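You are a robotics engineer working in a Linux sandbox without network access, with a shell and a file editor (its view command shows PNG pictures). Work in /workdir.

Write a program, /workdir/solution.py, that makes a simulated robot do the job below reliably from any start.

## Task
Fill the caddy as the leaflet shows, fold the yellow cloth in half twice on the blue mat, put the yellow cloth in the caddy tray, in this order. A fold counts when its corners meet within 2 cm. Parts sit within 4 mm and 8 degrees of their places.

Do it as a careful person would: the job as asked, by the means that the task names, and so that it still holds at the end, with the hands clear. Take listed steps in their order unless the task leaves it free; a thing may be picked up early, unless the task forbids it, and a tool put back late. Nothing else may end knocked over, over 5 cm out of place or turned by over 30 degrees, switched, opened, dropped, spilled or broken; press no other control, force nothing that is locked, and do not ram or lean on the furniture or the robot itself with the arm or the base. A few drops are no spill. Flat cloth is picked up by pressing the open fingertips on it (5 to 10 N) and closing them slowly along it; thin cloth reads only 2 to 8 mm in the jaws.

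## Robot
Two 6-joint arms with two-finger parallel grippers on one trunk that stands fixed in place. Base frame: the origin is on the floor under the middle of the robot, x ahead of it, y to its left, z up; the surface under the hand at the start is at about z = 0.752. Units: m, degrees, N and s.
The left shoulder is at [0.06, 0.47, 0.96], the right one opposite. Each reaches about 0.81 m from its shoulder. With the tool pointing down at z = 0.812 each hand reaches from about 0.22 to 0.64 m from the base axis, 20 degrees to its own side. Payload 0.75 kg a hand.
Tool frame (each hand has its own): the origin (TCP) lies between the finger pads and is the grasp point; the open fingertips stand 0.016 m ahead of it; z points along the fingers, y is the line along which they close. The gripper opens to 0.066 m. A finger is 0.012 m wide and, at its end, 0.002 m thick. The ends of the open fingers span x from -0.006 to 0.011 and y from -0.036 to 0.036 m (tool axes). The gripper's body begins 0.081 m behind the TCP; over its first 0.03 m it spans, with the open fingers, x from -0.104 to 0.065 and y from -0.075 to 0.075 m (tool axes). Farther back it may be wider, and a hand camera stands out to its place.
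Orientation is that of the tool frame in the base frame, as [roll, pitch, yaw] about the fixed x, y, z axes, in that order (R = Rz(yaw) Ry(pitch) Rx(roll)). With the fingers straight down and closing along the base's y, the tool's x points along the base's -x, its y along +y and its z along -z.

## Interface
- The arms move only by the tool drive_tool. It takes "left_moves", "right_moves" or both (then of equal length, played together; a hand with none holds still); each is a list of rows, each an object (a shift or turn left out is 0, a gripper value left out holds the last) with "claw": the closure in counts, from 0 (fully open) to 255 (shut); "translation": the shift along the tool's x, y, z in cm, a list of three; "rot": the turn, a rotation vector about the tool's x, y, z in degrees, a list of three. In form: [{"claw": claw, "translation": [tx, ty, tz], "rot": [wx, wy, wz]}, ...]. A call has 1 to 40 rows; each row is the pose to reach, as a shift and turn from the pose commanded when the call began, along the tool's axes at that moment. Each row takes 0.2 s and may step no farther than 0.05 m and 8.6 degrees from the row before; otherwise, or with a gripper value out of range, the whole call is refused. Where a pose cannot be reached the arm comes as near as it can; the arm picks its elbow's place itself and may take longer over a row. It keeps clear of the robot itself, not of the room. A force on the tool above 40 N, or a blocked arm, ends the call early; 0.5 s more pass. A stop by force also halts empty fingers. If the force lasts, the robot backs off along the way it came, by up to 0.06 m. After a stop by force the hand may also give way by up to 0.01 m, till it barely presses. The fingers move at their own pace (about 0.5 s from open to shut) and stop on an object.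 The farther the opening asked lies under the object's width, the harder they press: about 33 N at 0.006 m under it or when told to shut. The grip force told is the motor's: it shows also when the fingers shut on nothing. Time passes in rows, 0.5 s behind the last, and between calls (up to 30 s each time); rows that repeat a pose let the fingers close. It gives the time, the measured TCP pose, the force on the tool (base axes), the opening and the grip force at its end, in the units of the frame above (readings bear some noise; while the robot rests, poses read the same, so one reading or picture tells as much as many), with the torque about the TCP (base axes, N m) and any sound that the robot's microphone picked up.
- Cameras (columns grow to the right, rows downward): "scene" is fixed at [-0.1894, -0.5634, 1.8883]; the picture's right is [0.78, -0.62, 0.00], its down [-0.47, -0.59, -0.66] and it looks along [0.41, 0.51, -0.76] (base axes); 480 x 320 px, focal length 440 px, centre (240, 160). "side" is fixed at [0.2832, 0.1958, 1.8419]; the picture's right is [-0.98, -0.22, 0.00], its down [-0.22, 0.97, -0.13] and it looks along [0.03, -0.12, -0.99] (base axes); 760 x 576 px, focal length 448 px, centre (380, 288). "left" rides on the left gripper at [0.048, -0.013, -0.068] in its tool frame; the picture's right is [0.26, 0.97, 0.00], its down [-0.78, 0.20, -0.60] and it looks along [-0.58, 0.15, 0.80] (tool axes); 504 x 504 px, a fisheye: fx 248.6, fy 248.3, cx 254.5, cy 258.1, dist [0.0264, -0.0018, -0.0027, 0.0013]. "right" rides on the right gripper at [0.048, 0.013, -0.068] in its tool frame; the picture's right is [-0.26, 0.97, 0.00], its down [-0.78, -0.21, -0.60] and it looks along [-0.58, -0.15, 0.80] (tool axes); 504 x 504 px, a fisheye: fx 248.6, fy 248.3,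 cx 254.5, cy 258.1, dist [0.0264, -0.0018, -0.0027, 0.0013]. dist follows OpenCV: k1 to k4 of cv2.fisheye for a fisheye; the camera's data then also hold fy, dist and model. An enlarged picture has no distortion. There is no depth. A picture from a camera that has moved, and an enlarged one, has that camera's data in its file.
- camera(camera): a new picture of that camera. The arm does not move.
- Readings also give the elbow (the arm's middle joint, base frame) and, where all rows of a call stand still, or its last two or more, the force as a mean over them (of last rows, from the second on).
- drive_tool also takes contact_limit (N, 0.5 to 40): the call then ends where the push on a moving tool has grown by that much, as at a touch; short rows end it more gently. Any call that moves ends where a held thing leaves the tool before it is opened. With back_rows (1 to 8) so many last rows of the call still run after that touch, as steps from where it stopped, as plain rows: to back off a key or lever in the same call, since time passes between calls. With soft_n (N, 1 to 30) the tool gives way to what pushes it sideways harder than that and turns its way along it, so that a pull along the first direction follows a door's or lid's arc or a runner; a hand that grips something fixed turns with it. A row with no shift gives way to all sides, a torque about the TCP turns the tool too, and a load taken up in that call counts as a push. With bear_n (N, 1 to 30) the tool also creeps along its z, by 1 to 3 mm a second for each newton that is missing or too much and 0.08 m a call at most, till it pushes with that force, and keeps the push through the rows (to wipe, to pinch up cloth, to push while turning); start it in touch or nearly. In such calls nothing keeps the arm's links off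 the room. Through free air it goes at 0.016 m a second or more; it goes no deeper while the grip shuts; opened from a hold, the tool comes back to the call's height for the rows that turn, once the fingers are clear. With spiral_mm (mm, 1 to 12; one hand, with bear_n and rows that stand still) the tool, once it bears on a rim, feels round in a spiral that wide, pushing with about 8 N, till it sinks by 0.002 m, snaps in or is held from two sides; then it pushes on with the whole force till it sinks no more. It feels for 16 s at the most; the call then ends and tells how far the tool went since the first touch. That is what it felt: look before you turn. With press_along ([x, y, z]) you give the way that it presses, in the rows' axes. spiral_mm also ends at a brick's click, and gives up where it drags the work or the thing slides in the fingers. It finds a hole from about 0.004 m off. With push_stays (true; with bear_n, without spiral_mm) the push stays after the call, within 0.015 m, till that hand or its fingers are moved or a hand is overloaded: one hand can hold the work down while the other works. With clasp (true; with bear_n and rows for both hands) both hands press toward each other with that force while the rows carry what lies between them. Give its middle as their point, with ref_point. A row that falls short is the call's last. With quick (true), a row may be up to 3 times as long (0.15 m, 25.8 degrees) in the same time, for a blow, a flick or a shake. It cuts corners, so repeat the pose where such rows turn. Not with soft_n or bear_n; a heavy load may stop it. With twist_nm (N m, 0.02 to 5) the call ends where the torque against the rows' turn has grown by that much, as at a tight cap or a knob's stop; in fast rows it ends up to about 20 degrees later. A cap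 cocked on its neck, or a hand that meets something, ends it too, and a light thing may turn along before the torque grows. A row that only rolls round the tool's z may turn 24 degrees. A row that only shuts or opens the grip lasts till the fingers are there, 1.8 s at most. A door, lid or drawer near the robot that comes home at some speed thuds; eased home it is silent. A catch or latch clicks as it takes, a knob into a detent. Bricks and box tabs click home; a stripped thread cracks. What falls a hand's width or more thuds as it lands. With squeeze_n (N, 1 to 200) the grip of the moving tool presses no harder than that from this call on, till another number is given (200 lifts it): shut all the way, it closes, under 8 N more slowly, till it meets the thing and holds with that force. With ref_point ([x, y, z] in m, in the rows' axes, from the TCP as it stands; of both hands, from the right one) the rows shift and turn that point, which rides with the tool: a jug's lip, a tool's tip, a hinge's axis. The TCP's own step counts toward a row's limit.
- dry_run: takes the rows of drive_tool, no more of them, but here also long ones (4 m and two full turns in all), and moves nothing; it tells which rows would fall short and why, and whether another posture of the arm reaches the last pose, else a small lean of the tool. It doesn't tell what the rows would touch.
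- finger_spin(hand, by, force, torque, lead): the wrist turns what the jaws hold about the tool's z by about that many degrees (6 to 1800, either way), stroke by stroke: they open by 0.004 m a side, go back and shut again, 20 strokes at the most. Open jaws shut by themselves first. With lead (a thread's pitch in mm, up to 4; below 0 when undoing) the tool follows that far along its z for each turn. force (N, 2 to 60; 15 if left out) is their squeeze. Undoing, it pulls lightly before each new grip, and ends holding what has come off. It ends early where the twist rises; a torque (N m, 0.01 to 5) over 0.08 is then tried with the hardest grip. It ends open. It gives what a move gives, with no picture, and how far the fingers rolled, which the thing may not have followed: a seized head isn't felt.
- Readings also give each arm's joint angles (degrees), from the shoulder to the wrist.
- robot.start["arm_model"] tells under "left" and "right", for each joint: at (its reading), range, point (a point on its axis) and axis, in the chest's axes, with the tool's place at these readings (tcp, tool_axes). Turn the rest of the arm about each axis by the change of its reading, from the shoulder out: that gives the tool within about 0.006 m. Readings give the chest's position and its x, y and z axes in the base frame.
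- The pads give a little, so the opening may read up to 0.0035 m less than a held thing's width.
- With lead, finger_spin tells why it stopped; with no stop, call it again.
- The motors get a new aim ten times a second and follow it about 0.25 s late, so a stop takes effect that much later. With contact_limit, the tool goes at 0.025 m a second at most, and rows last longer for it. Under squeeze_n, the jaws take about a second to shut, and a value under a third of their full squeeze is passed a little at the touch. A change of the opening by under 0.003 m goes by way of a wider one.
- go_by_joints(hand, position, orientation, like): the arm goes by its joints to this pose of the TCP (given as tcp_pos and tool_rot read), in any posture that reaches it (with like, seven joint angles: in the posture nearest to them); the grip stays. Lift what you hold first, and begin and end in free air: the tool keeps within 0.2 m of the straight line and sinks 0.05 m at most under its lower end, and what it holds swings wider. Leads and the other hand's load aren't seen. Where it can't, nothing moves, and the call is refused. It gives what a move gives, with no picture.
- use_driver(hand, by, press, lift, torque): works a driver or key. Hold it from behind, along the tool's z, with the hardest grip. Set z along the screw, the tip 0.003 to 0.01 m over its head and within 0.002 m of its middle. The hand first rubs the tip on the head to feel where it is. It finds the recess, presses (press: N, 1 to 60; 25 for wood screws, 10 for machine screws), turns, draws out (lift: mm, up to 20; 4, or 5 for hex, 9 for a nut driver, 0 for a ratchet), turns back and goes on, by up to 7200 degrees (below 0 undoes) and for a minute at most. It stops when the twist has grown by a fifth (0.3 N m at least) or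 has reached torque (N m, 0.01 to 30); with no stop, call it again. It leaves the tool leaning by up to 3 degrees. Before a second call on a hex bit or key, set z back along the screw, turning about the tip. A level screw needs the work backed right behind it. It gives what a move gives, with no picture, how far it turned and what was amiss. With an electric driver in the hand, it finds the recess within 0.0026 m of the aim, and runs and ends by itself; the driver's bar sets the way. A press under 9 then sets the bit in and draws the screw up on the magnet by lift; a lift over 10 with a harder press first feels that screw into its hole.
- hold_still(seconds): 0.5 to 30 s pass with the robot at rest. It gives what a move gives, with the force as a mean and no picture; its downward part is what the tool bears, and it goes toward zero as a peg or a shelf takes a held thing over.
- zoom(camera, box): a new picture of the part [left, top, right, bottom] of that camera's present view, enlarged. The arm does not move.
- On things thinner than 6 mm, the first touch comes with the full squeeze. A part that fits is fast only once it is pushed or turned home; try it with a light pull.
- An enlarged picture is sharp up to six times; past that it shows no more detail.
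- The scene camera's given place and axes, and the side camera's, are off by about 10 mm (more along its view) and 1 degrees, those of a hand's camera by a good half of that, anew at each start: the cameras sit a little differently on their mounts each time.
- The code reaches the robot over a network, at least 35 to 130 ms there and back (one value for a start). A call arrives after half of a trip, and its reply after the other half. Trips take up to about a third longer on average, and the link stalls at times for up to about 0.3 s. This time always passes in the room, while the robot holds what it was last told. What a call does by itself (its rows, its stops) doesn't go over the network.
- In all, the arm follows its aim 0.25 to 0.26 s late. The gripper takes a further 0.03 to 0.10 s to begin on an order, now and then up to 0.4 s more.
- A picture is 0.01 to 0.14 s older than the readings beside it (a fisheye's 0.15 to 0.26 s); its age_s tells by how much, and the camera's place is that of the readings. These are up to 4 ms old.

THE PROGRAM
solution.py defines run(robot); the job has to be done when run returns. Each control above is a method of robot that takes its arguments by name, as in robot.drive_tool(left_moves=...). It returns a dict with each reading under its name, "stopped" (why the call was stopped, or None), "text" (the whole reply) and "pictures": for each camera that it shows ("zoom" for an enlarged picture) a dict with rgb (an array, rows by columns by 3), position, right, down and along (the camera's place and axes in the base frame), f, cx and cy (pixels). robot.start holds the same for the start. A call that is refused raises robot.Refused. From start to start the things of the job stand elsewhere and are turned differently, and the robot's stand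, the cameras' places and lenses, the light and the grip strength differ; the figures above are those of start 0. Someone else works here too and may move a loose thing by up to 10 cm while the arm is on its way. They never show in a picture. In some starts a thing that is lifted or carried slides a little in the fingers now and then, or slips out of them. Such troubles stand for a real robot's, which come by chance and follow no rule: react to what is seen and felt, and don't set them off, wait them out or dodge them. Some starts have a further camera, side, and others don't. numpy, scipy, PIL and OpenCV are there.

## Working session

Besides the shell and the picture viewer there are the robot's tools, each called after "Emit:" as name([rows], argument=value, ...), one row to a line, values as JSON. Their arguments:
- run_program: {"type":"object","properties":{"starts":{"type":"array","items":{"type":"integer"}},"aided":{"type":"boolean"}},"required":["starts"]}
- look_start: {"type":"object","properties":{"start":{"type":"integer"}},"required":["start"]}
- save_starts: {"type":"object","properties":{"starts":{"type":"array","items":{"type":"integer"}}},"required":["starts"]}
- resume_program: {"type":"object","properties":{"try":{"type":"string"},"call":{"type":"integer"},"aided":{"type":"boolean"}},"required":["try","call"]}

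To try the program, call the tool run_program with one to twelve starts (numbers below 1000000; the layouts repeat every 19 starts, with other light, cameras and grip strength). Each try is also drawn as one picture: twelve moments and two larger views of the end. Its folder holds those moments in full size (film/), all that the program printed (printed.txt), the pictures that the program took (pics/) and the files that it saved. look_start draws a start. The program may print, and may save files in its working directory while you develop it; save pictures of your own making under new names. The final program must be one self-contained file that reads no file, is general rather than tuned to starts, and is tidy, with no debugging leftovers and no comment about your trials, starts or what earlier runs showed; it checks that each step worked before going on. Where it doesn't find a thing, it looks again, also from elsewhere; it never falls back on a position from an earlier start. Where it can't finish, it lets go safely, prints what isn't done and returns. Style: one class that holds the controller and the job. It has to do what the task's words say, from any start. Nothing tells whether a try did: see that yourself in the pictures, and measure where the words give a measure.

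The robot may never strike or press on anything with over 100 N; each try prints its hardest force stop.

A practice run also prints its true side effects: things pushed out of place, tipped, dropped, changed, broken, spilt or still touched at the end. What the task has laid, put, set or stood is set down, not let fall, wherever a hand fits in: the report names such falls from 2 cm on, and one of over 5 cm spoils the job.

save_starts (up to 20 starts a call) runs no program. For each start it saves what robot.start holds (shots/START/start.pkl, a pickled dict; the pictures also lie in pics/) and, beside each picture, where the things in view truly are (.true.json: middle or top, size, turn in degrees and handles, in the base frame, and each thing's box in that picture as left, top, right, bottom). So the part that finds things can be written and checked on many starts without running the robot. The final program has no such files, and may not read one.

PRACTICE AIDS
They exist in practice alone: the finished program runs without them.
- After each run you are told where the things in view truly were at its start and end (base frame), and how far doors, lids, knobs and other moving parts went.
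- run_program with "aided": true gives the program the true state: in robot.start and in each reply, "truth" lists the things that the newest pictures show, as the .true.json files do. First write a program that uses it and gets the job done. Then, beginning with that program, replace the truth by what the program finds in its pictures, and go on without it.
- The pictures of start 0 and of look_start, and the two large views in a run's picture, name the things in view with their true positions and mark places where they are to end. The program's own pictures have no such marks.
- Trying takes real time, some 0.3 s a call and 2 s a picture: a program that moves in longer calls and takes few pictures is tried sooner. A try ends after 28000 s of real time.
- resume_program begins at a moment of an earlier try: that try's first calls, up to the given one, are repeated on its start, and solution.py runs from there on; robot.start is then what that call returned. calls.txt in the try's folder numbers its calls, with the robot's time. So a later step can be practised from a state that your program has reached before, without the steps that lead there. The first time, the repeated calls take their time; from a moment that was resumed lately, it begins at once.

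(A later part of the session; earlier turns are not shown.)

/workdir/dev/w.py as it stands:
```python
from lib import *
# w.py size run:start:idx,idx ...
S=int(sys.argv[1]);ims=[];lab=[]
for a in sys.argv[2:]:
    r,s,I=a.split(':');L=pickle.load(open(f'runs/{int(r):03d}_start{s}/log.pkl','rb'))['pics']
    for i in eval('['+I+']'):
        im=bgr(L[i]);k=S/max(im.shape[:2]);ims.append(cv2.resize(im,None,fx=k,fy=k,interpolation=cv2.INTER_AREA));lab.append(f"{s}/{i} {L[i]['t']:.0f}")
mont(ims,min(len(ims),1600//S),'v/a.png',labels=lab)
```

View /workdir/v/a.png

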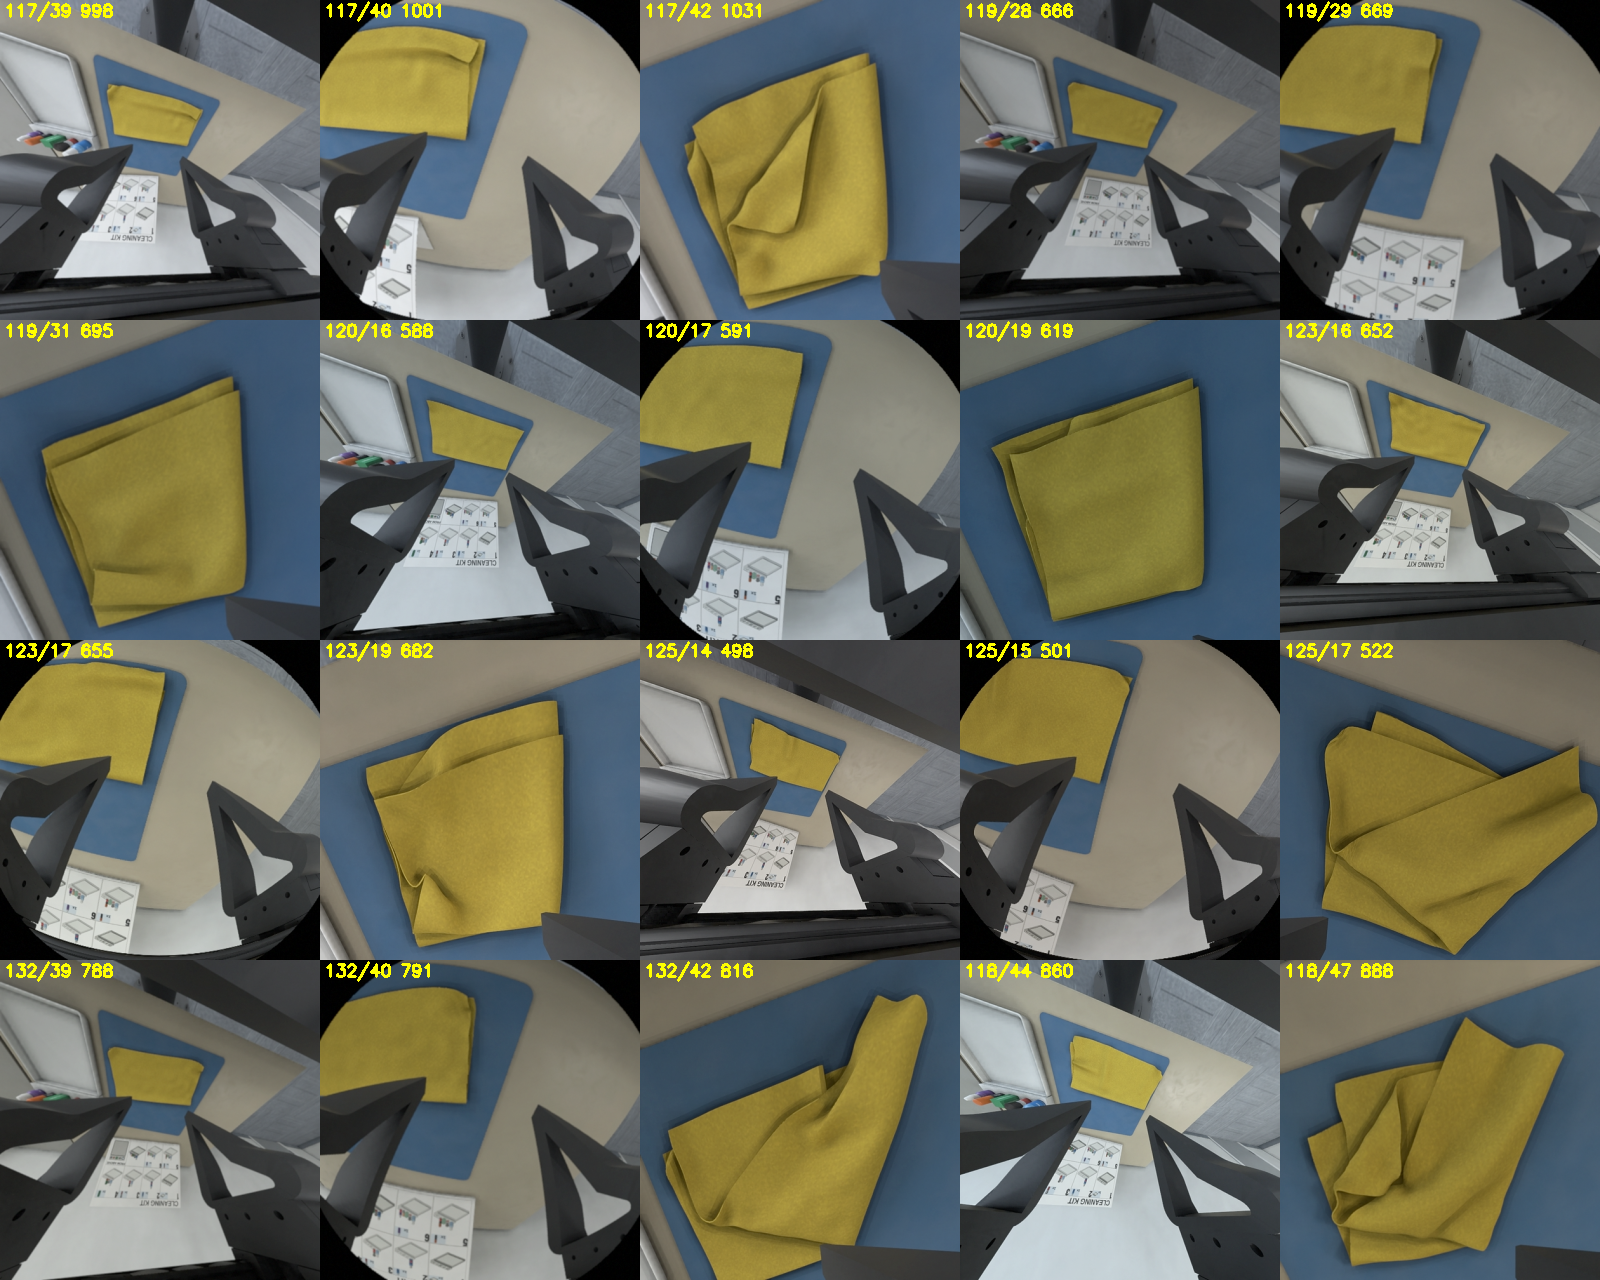

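```bash
cd /workdir && for s in 119 120 121 123 126; do grep -A3 "cloth fold_again" runs/038_start$s/out.txt | grep -v look | head -1 | sed 's/ d .*//; s/, /,/g'; grep -B2 -m1 "cloth stow" runs/038_start$s/out.txt | grep -v 'look\|folded'| sed 's/ d .*//; s/, /,/g'; done; for s in 118 125; do grep -A1 "the force on" runs/038_start$s/out.txt | cut -c1-200; done; grep -B1 "cloth fold_again" runs/038_start132/out.txt | cut -c1-150; python3 dev/w.py 320 "38:119:32,34" "38:121:37,39" "38:123:20,22" "38:126:23,25" "38:120:20,22"
```

```text
  cloth fold_again [[-150,-142,770],[-142,-142,754],[-144,-147,753],[-138,-141,767]]
 706.0 scoop right -> (True,[-80.0,-150.0],88,'tilt',34,0.0033,32.4) p32
  cloth stow [[-136,-367,755],[-104,-347,755],[-180,-235,786],[-126,-364,758]]
  cloth fold_again [[-143,-123,761],[-145,-130,753],[-150,-133,765],[-91,-80,755]]
 629.0 scoop right -> (True,[-78.0,-134.0],90,'tilt',27,0.0033,9.1) p20
  cloth stow [[-126,-360,757],[-163,-206,773],[-128,-365,756],[-73,-312,758]]
  cloth fold_again [[-141,-142,767],[-137,-140,754],[-138,-147,753],[-121,-141,768]]
 735.8 scoop right -> (True,[-70.0,-147.0],90,'tilt',19,0.0035,7.8) p37
  cloth stow [[-135,-378,755],[-84,-340,766],[-128,-209,751],[-111,-377,764]]
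  cloth fold_again [[-176,-126,755],[-159,-129,753],[-156,-124,773],[-147,-120,756]]
 694.3 scoop right -> (True,[-102.0,-129.0],88,'tilt',26,0.0043,3.2) p20
  cloth stow [[-118,-367,755],[-141,-210,759],[-122,-366,778],[-103,-356,757]]
  cloth fold_again [[-138,-151,771],[-134,-148,754],[-135,-153,753],[-126,-145,764]]
 599.8 scoop right -> (True,[-67.0,-152.0],93,'tilt',27,0.0034,32.1) p23
  cloth stow [[-114,-357,755],[-88,-328,755],[-181,-223,775],[-116,-352,783]]
   stopped 869.1 stopped in row 17 (left hand): the force on the tool passed its limit at 41 N (the reading
 870.6 scoop left -> (True, [-67.0, 176.0], -92, 'tilt', 11, 0.0022, 3.9) p45
   stopped 508.6 stopped in row 16 (left hand): the force on the tool passed its limit at 42 N (the reading
 510.0 scoop left -> (True, [-71.0, 177.0], -92, 'tilt', 10, 0.0022, 21.8) p15
--
   stopped 875.7 stopped in row 15 (left hand): the force on the tool passed its limit at 43 N (the reading
 877.1 scoop left -> (True, [-74.0, 174.0], -90, 'tilt', 10, 0.0019, 22.2) p46
 799.2 scoop left -> (True, [-92.0, 132.0], -81, 'tilt', 12, 0.0018, 16.2) p40
  cloth fold_again [[-133, -150, 765], [-116, -159, 755], [-119, -165, 753], [-161, 19, 753]] d [22, 24, 172, 7, 184, 189] 0.33 0.788
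```

View /workdir/v/a.png

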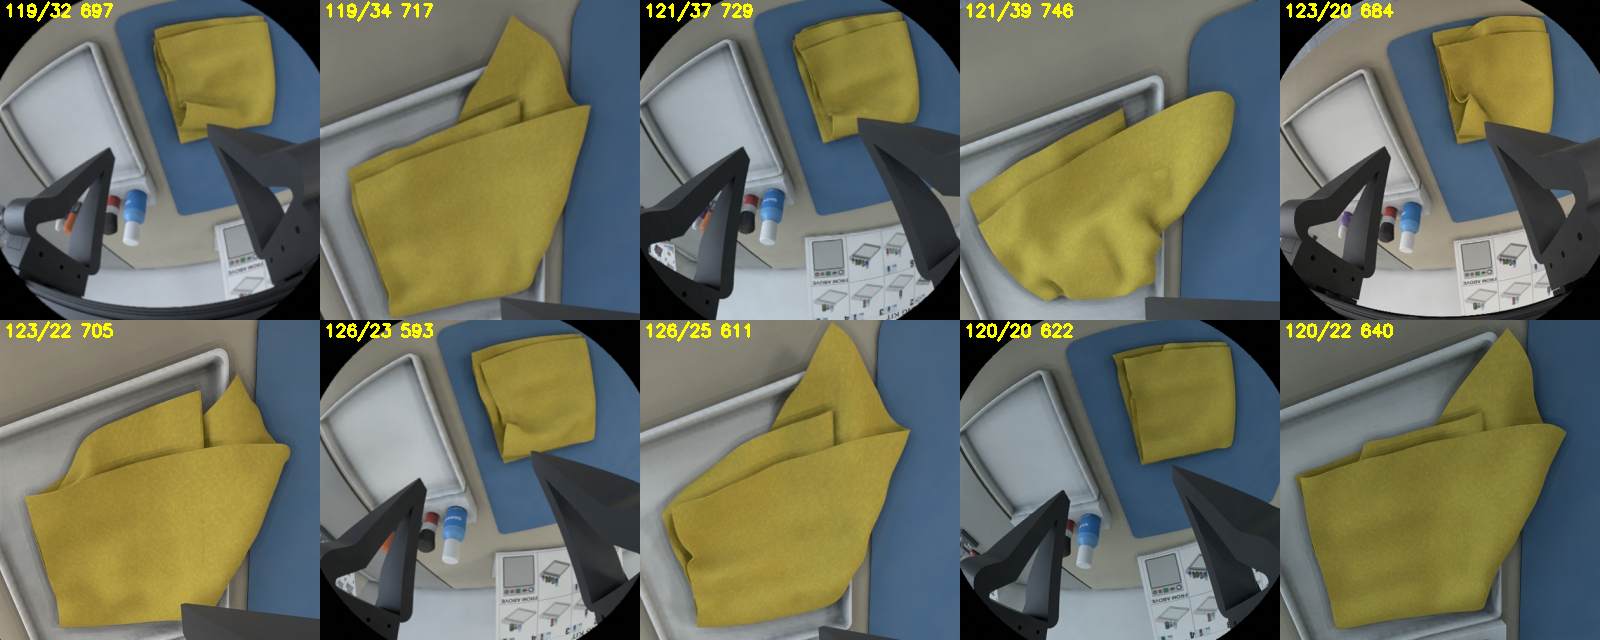

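```bash
cd /workdir && ls && wc -l src/*.py
```

```text
__pycache__
dev
old
pics
runs
shots
solution.py
src
start0
v
   36 src/a_head.py
  188 src/b_geo.py
  301 src/c_shapes.py
  315 src/d_arm.py
   50 src/e_setup.py
  119 src/f_cloth.py
  324 src/g_items.py
  143 src/h_spread.py
  131 src/i_fold.py
 1607 total
```

```bash
cd /workdir && cat src/a_head.py src/d_arm.py
```

```text
"""Fill the cleaning caddy, fold the yellow cloth twice on the mat and put it in the tray.

All positions are in the mat's frame: the origin lies under the middle of the mat, x points away
from the robot, y to its left and z is the height above the floor. The hand cameras see the mat's
edges, and from them each arm learns how its true pose differs from its readings.
"""
from types import SimpleNamespace

import cv2
import numpy as np
from scipy import ndimage
from scipy.optimize import least_squares
from scipy.spatial.transform import Rotation

HANDS = ("left", "right")
SIDE = {"left": 1, "right": -1}
JOINTS = [0, 1, 3, 4, 5, 6]
UP = np.array([0.0, 0.0, 1.0])

TABLE_TOP, MAT_TOP, MAT_HALF, MAT_ROUND = 0.750, 0.752, 0.184, 0.0155
CLOTH_SIDE, SEEN_SIDE, CORNER_SPAN, LEAST_SPAN, FOLD_Y = 0.29, 0.284, 0.272, 0.227, 0.015
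FULL_GAP, TIP_AHEAD, TIP_CORNER = 0.066, 0.016, 0.0058
WRIST_BEHIND, WRIST_REACH, ARM_LENGTH, ELBOW_OFFSET = 0.2, 0.575, 0.606, 0.197

# The middle of a hand camera's free view, in the tool's axes.
SIGHT = np.array([-0.2, 0.0, 1.0])

# Stiffness of each joint in N m per radian, and half the band in which it sticks.
STIFFNESS = np.array([43, 265, 227, 10.4, 37, 10.4])
FRICTION = np.radians([0.22, 0.62, 0.38, 0.10, 0.08, 0.22])

# Prior of an arm's pose error: joint zeros, base shift and tilt, tool shift and tilt, outward shift.
ERROR_MEAN = np.r_[np.zeros(8), -0.002, np.zeros(4), -0.002, 0, 0, -0.0023]
ERROR_SPREAD = np.r_[np.radians([3, 0.3, 0.7, 2.2, 1.3, 2.2]), 0.025, 0.025, 0.003, np.radians([0.3, 0.3]),
                     0.002, 0.002, 0.0012, np.radians([0.4, 0.4]), 0.0008]


class CaddyJob:
    """The controller of the two arms and the job that it does with them."""

    def __init__(self, robot):
        self.robot = robot
        self.now = robot.start
        self.to_mat = (np.eye(3), np.zeros(3))
        self.arm = {hand: self.new_arm(hand) for hand in HANDS}
        self.seen, self.placed, self.caddy, self.grasp = {}, [], None, None
        self.heap, self.cloth_at = np.zeros((0, 3)), np.array([0.05, 0.3])
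        self.take(robot.start)

    # Arm model

    def new_arm(self, hand):
        model, chest = self.now["arm_model"][hand], np.array(self.now["chest position"])
        position, axes = self.reading(hand)
        camera = self.now["pictures"][hand]
        eye = axes.T @ (camera["position"] - position)
        angles = np.radians(model["at"])[JOINTS]
        return SimpleNamespace(
            zero=angles, axes=unit(np.array(model["axis"])[JOINTS]),
            points=np.array(model["point"])[JOINTS] + chest, tcp=np.array(model["tcp"]) + chest,
            frame=Rotation.from_matrix(np.transpose(model["tool_axes"])).as_matrix(),
            limits=np.radians(model["range"])[JOINTS], q=angles, slack=np.zeros(6),
            error=ERROR_MEAN.copy(), doubt=np.diag(ERROR_SPREAD ** 2),
            view=camera, gain=np.float32(1), eye_read=eye, eye=eye, eye_axes=axes.T @ self.camera_axes(camera))

    @staticmethod
    def camera_axes(picture):
        return Rotation.from_matrix(np.stack([picture[k] for k in ("right", "down", "along")], 1)).as_matrix()

    def reading(self, hand):
        axes = Rotation.from_euler("xyz", self.now[hand + "_tool_rot"], degrees=True).as_matrix()
        return np.array(self.now[hand + "_tcp_pos"]), axes

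    def forward(self, hand, q):
        """Tool position, axes and Jacobian in the base frame, as the motors would read them."""
        arm = self.arm[hand]
        turn, shift = np.eye(3), np.zeros(3)
        axes, points = np.zeros((6, 3)), np.zeros((6, 3))
        for k in range(6):
            axes[k], points[k] = turn @ arm.axes[k], turn @ arm.points[k] + shift
            step = rot(axes[k] * (q[k] - arm.zero[k]))
            turn, shift = step @ turn, step @ (shift - points[k]) + points[k]
        position = turn @ arm.tcp + shift
        return position, turn @ arm.frame, np.r_[np.cross(axes, position - points).T, axes.T]

    def expected(self, hand, q):
        """Pose without errors in the mat's frame, its Jacobian, and how the error terms move it."""
        position, axes, jacobian = self.forward(hand, q)
        turn, shift = self.to_mat
        lever, axes, none = turn @ (position - self.arm[hand].points[1]), turn @ axes, np.zeros((3, 3))
        jacobian = np.r_[turn @ jacobian[:3], turn @ jacobian[3:]]
        terms = np.c_[jacobian, np.r_[np.eye(3), none], np.r_[np.cross(np.eye(3), lever).T, np.eye(3)][:, :2],
                      np.r_[axes, none], np.r_[none, axes][:, :2],
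                      np.r_[unit((lever - WRIST_BEHIND * axes[:, 2])[:2]), np.zeros(4)]]
        return turn @ position + shift, axes, jacobian, terms

    def true_pose(self, hand, q):
        position, axes, jacobian, terms = self.expected(hand, q)
        twist = terms @ self.arm[hand].error
        return position + twist[:3], rot(twist[3:]) @ axes, jacobian

    def pose(self, hand):
        """Best knowledge of where the tool truly is."""
        return self.true_pose(hand, self.arm[hand].q)[:2]

    @staticmethod
    def solve(model, position, axes, q):
        """Joint angles at which a model takes a pose, and by how much it misses."""
        for _ in range(25):
            here, held, jacobian = model(q)
            miss = np.r_[position - here, turn_of(axes @ held.T)]
            if np.abs(miss).max() < 3e-5:
                break
            q = q + np.clip(np.linalg.solve(jacobian.T @ jacobian + 1e-5 * np.eye(6), jacobian.T @ miss), -0.4, 0.4)
        return q, np.abs(miss).max()

    def shoulder(self, hand):
        return self.to_mat[0] @ self.arm[hand].points[1] + self.to_mat[1] + self.arm[hand].error[6:9]

    def outward(self, hand, point):
        """Heading from the shoulder to a point."""
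        return heading(point[:2] - self.shoulder(hand)[:2])

    def reach(self, hand, point):
        """Level distance from the shoulder to a point."""
        return np.linalg.norm(point[:2] - self.shoulder(hand)[:2])

    def lean(self, hand, point, toward=None, most=60):
        """The least tilt towards a heading with which the tool reaches a point, or None."""
        toward = self.outward(hand, point) if toward is None else toward
        for tilt in range(0, most + 1):
            if np.linalg.norm(point - WRIST_BEHIND * frame(toward, tilt)[:, 2] - self.shoulder(hand)) < WRIST_REACH:
                return tilt
        return None

    def note(self, hand, position, axes, guess):
        """Follow a new reading of the tool's pose."""
        self.arm[hand].q = self.solve(lambda q: self.forward(hand, q), position, axes, guess)[0]

    def take(self, reply):
        self.now = reply
        for hand in HANDS:
            self.note(hand, *self.reading(hand), np.radians(reply[hand + "_joint angles"])[JOINTS])

    def gap(self, hand):
        return self.now[hand + "_finger_gap"]

    # Motion

    def aim(self, hand, q, slack):
        """The pose to command so that the joints come to rest at q against sag and friction."""
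        position, axes, _ = self.forward(hand, q)
        stretch = np.linalg.norm((position - 0.12 * axes[:, 2] - self.arm[hand].points[1])[:2]) - 0.45
        sag = np.radians([0, -1.1 - 3.5 * stretch, -0.3, 0, -0.2, 0])
        return self.forward(hand, q + sag + slack)[:2]

    def joint_path(self, hand, poses, q=None):
        """Joint angles for each of a row of true poses."""
        arm = self.arm[hand]
        path = [arm.q if q is None else q]
        for position, axes in poses:
            q, miss = self.solve(lambda angles: self.true_pose(hand, angles), position, axes, path[-1])
            if miss > 0.002 or (q < arm.limits[:, 0] + 0.02).any() or (q > arm.limits[:, 1] - 0.02).any():
                raise RuntimeError(f"the {hand} hand cannot reach {np.round(position, 3)}")
            path.append(q)
        return path[1:]

    def spaced(self, paths, pace):
        """Poses along straight lines through the hands' way points, one per row, eased at the ends."""
        points = {hand: [self.pose(hand)] + list(path) for hand, path in paths.items()}
        costs = np.max([[max(np.linalg.norm(b[0] - a[0]) / pace,
                             np.degrees(np.linalg.norm(turn_of(b[1] @ a[1].T))) / min(6.5, 220 * pace), 1e-6)
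                         for a, b in zip(path, path[1:])] for path in points.values()], 0)
        weights = np.ones(int(costs.sum()) + 2)
        weights[[0, -1]] = 0.5
        marks = np.interp(np.cumsum(weights) / weights.sum() * costs.sum(), np.r_[0, np.cumsum(costs)],
                          np.arange(len(costs) + 1))
        result = {hand: [] for hand in paths}
        for hand, path in points.items():
            for mark in marks:
                k = min(int(mark), len(costs) - 1)
                (a, first), (b, second), share = path[k], path[k + 1], mark - k
                result[hand].append((a + share * (b - a), rot(share * turn_of(second @ first.T)) @ first))
        return result

    def drive(self, paths, gaps=None, pushes=None, **options):
        """One call through rows of joint angles, openings and downward pushes; tells if it ran to its end."""
        plans, moves = {}, {}
        for hand, path in paths.items():
            arm = self.arm[hand]
            origin, axes = self.aim(hand, arm.q, arm.slack)
            slack, rows = np.clip(arm.slack, -FRICTION, FRICTION), []
            for k, (before, q) in enumerate(zip([arm.q] + path, path)):
                slack = np.clip(slack + 8 * (q - before), -FRICTION, FRICTION)
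                load = 0 if pushes is None else -pushes[k] * self.forward(hand, q)[2][2] / STIFFNESS
                position, turned = self.aim(hand, q, slack + load)
                rows.append({"translation": (100 * axes.T @ (position - origin)).tolist(),
                             "rot": np.degrees(turn_of(axes.T @ turned)).tolist()})
                if gaps is not None:
                    rows[-1]["claw"] = claw(gaps[k])
            plans[hand], moves[hand + "_moves"] = (arm.q, path[-1], slack + load), rows
        self.take(self.robot.drive_tool(**moves, **options))
        short = self.now["stopped"] or any(np.linalg.norm(self.true_pose(hand, path[-1])[0] - self.pose(hand)[0]) > 0.03
                                           for hand, path in paths.items())
        for hand, (before, goal, slack) in plans.items():
            arm = self.arm[hand]
            sliding = np.abs(arm.q - before) > np.radians(0.15)
            if short:
                arm.slack = np.clip(slack, -FRICTION, FRICTION)
            elif pushes is not None:
                arm.slack = goal + slack - arm.q
            else:
                arm.slack = np.where(sliding, slack, np.clip(goal + slack - arm.q, -FRICTION, FRICTION))
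        return not short

    def play(self, paths, rest=0, gap=None, **options):
        """Drive through joint paths of any length, then rest for some rows."""
        paths = {hand: path + path[-1:] * rest for hand, path in paths.items()}
        return all(self.drive({hand: path[first:first + 40] for hand, path in paths.items()},
                              None if gap is None else [gap] * 40, **options)
                   for first in range(0, len(next(iter(paths.values()))), 40))

    def follow(self, paths, pace=0.035, **options):
        """Move one or both hands straight through way points; pace is the length of a row."""
        return self.play({hand: self.joint_path(hand, poses) for hand, poses in self.spaced(paths, pace).items()},
                         **options)

    def posture(self, hand, position, axes):
        """Joint angles for a pose with the forearm unrolled, the wrist bent up or down as needed."""
        wrist = position - WRIST_BEHIND * axes[:, 2] - self.shoulder(hand)
        span = min(np.linalg.norm(wrist), 0.6)
        rise, bend = np.arcsin(wrist[2] / np.linalg.norm(wrist)), np.arccos(span / ARM_LENGTH)
        pitch = np.arctan2(axes[2, 2], axes[:2, 2] @ unit(wrist[:2]))
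        guess = np.array([np.radians(heading(wrist)) * self.arm[hand].axes[0, 2],
                          np.pi / 2 - ELBOW_OFFSET - rise - bend, 2 * bend + ELBOW_OFFSET, 0, rise - bend - pitch, 0])
        return self.joint_path(hand, [(position, axes)], guess)[0]

    def move(self, hand, position, axes=None, **options):
        return self.follow({hand: [(position, self.pose(hand)[1] if axes is None else axes)]}, **options)

    def settle(self, goals, within=0.001, tries=3):
        """Correct what friction has left between the hands and their goals."""
        for _ in range(tries):
            off = {hand: [goal] for hand, goal in goals.items()
                   if np.linalg.norm(self.pose(hand)[0] - goal[0]) > within
                   or np.linalg.norm(turn_of(self.pose(hand)[1] @ goal[1].T)) > 10 * within}
            if not off:
                return
            self.follow(off, pace=0.01, rest=1)

    def jaws(self, hands, gap, rows=1, **options):
        """Take the fingers to an opening over so many rows, with the arms still."""
        moves = {hand + "_moves": [{"claw": claw(g)} for g in np.linspace(self.gap(hand), gap, rows + 1)[1:]]
                 for hand in hands}
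        self.take(self.robot.drive_tool(**moves, **options))

    # Seeing

    def snap(self, camera, box=None):
        if box is None:
            picture = dict(self.robot.camera(camera=camera)["pictures"][camera])
        else:
            picture = dict(self.robot.zoom(camera=camera, box=[int(round(b)) for b in box])["pictures"]["zoom"])
        picture.update(image=cv2.GaussianBlur(picture["rgb"].astype(np.float32), (0, 0), 0.8), camera=camera,
                       eye=np.array(picture["position"]), axes=self.camera_axes(picture))
        if camera in HANDS:
            arm = self.arm[camera]
            axes = picture["axes"] @ arm.eye_axes.T
            self.note(camera, picture["eye"] - axes @ arm.eye_read, axes, arm.q)
            picture["image"] *= arm.gain
            picture.update(gap=self.gap(camera), labels=colour_labels(picture["image"]))
            self.place_eye(picture, *self.pose(camera))
        return picture

    def place_eye(self, picture, position, axes):
        arm = self.arm[picture["camera"]]
        picture.update(eye=position + axes @ arm.eye, axes=axes @ arm.eye_axes, tool=(position, axes))

    def look(self, hand, box=None):
        """A picture from a hand whose pose has been corrected by the mat's edges in it."""
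        picture = self.snap(hand, box)
        self.learn_pose(picture)
        return picture

    def learn_pose(self, picture):
        """Kalman update of an arm's pose error from the mat's edges."""
        hand, edge = picture["camera"], mat_edge(picture["image"])
        arm = self.arm[hand]
        picture["edge_fit"] = 0.0
        if len(edge) < 60:
            return
        edge = edge[::len(edge) // 250 + 1]
        position, axes, _, terms = self.expected(hand, arm.q)
        prior = terms @ arm.error
        spread = terms @ arm.doubt @ terms.T + np.diag([3e-4] * 3 + [1e-3] * 3) ** 2
        root = np.linalg.cholesky(spread)
        seen = rays(picture, edge) @ picture["axes"]

        def misfit(x):
            twist = prior + root @ x
            self.place_eye(picture, position + twist[:3], rot(twist[3:]) @ axes)
            way = seen @ picture["axes"].T
            steep = np.maximum(-way[:, 2], 0.05)
            reach = (picture["eye"][2] - MAT_TOP) / steep
            off = box_distance(picture["eye"][:2] + way[:, :2] * reach[:, None], MAT_HALF, MAT_ROUND)
            return off / reach * np.sqrt(steep) * 250

        x, weight = np.zeros(6), np.sqrt(12 / len(edge)) / 0.15
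        for scale in (30, 8, 2, 0.6):
            def residuals(y):
                off = misfit(y)
                return np.r_[weight * np.sign(off) * scale * np.sqrt(np.log1p((off / scale) ** 2)), y]
            fit = least_squares(residuals, x, method="lm", max_nfev=120)
            x = fit.x
        picture["edge_fit"] = np.mean(np.abs(misfit(x)) < 0.8)
        picture["surprise"] = np.linalg.norm(x)
        if picture["edge_fit"] < 0.6 or picture["surprise"] > 9:
            picture["edge_fit"] = 0.0
            misfit(np.zeros(6))
            return
        gain = arm.doubt @ terms.T @ np.linalg.inv(spread)
        left_over = root @ np.linalg.inv(fit.jac.T @ fit.jac) @ root.T
        arm.error = arm.error + gain @ root @ x
        arm.doubt = arm.doubt - gain @ (spread - left_over) @ gain.T

    def learn_eye(self, hand):
        """Find the hand camera's true place from the two fingertips as seen against the mat."""
        arm = self.arm[hand]
        picture = self.snap(hand, [105, 100, 405, 400])
        image = picture["image"]
        mat = np.median(image[mat_mask(image)], 0)
        dark = opened((image[..., 2] < 0.66 * mat[2]) & (image[..., 2] - image[..., 0] < 0.45 * (mat[2] - mat[0]))
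                      & (image[..., 0] < image[..., 2] + 6))
        rows, columns = np.nonzero(sum(blobs(dark, 4000), np.zeros(dark.shape)))
        way = rays(picture, np.c_[columns, rows]) @ picture["tool"][1]
        slope = way[:, :2] / way[:, 2:]
        ahead = np.array([TIP_CORNER, 0, TIP_AHEAD]) - arm.eye_read
        across = slope[:, 1] - ahead[1] / ahead[2]
        tips = []
        for side in (-1, 1):
            near = slope[(side * across > 0) & (slope[:, 0] < -0.15)]
            if not len(near):
                return False
            tips.append(near[np.argmax(near[:, 0] - side * near[:, 1])])
        depth = (self.gap(hand) + 0.0002) / (tips[1][1] - tips[0][1])
        eye = np.array([TIP_CORNER, 0, TIP_AHEAD]) - depth * np.r_[np.mean(tips, 0), 1]
        if np.linalg.norm(eye - arm.eye_read) > 0.035 or abs(tips[1][0] - tips[0][0]) > 0.04:
            return False
        arm.eye = eye
        return True
```

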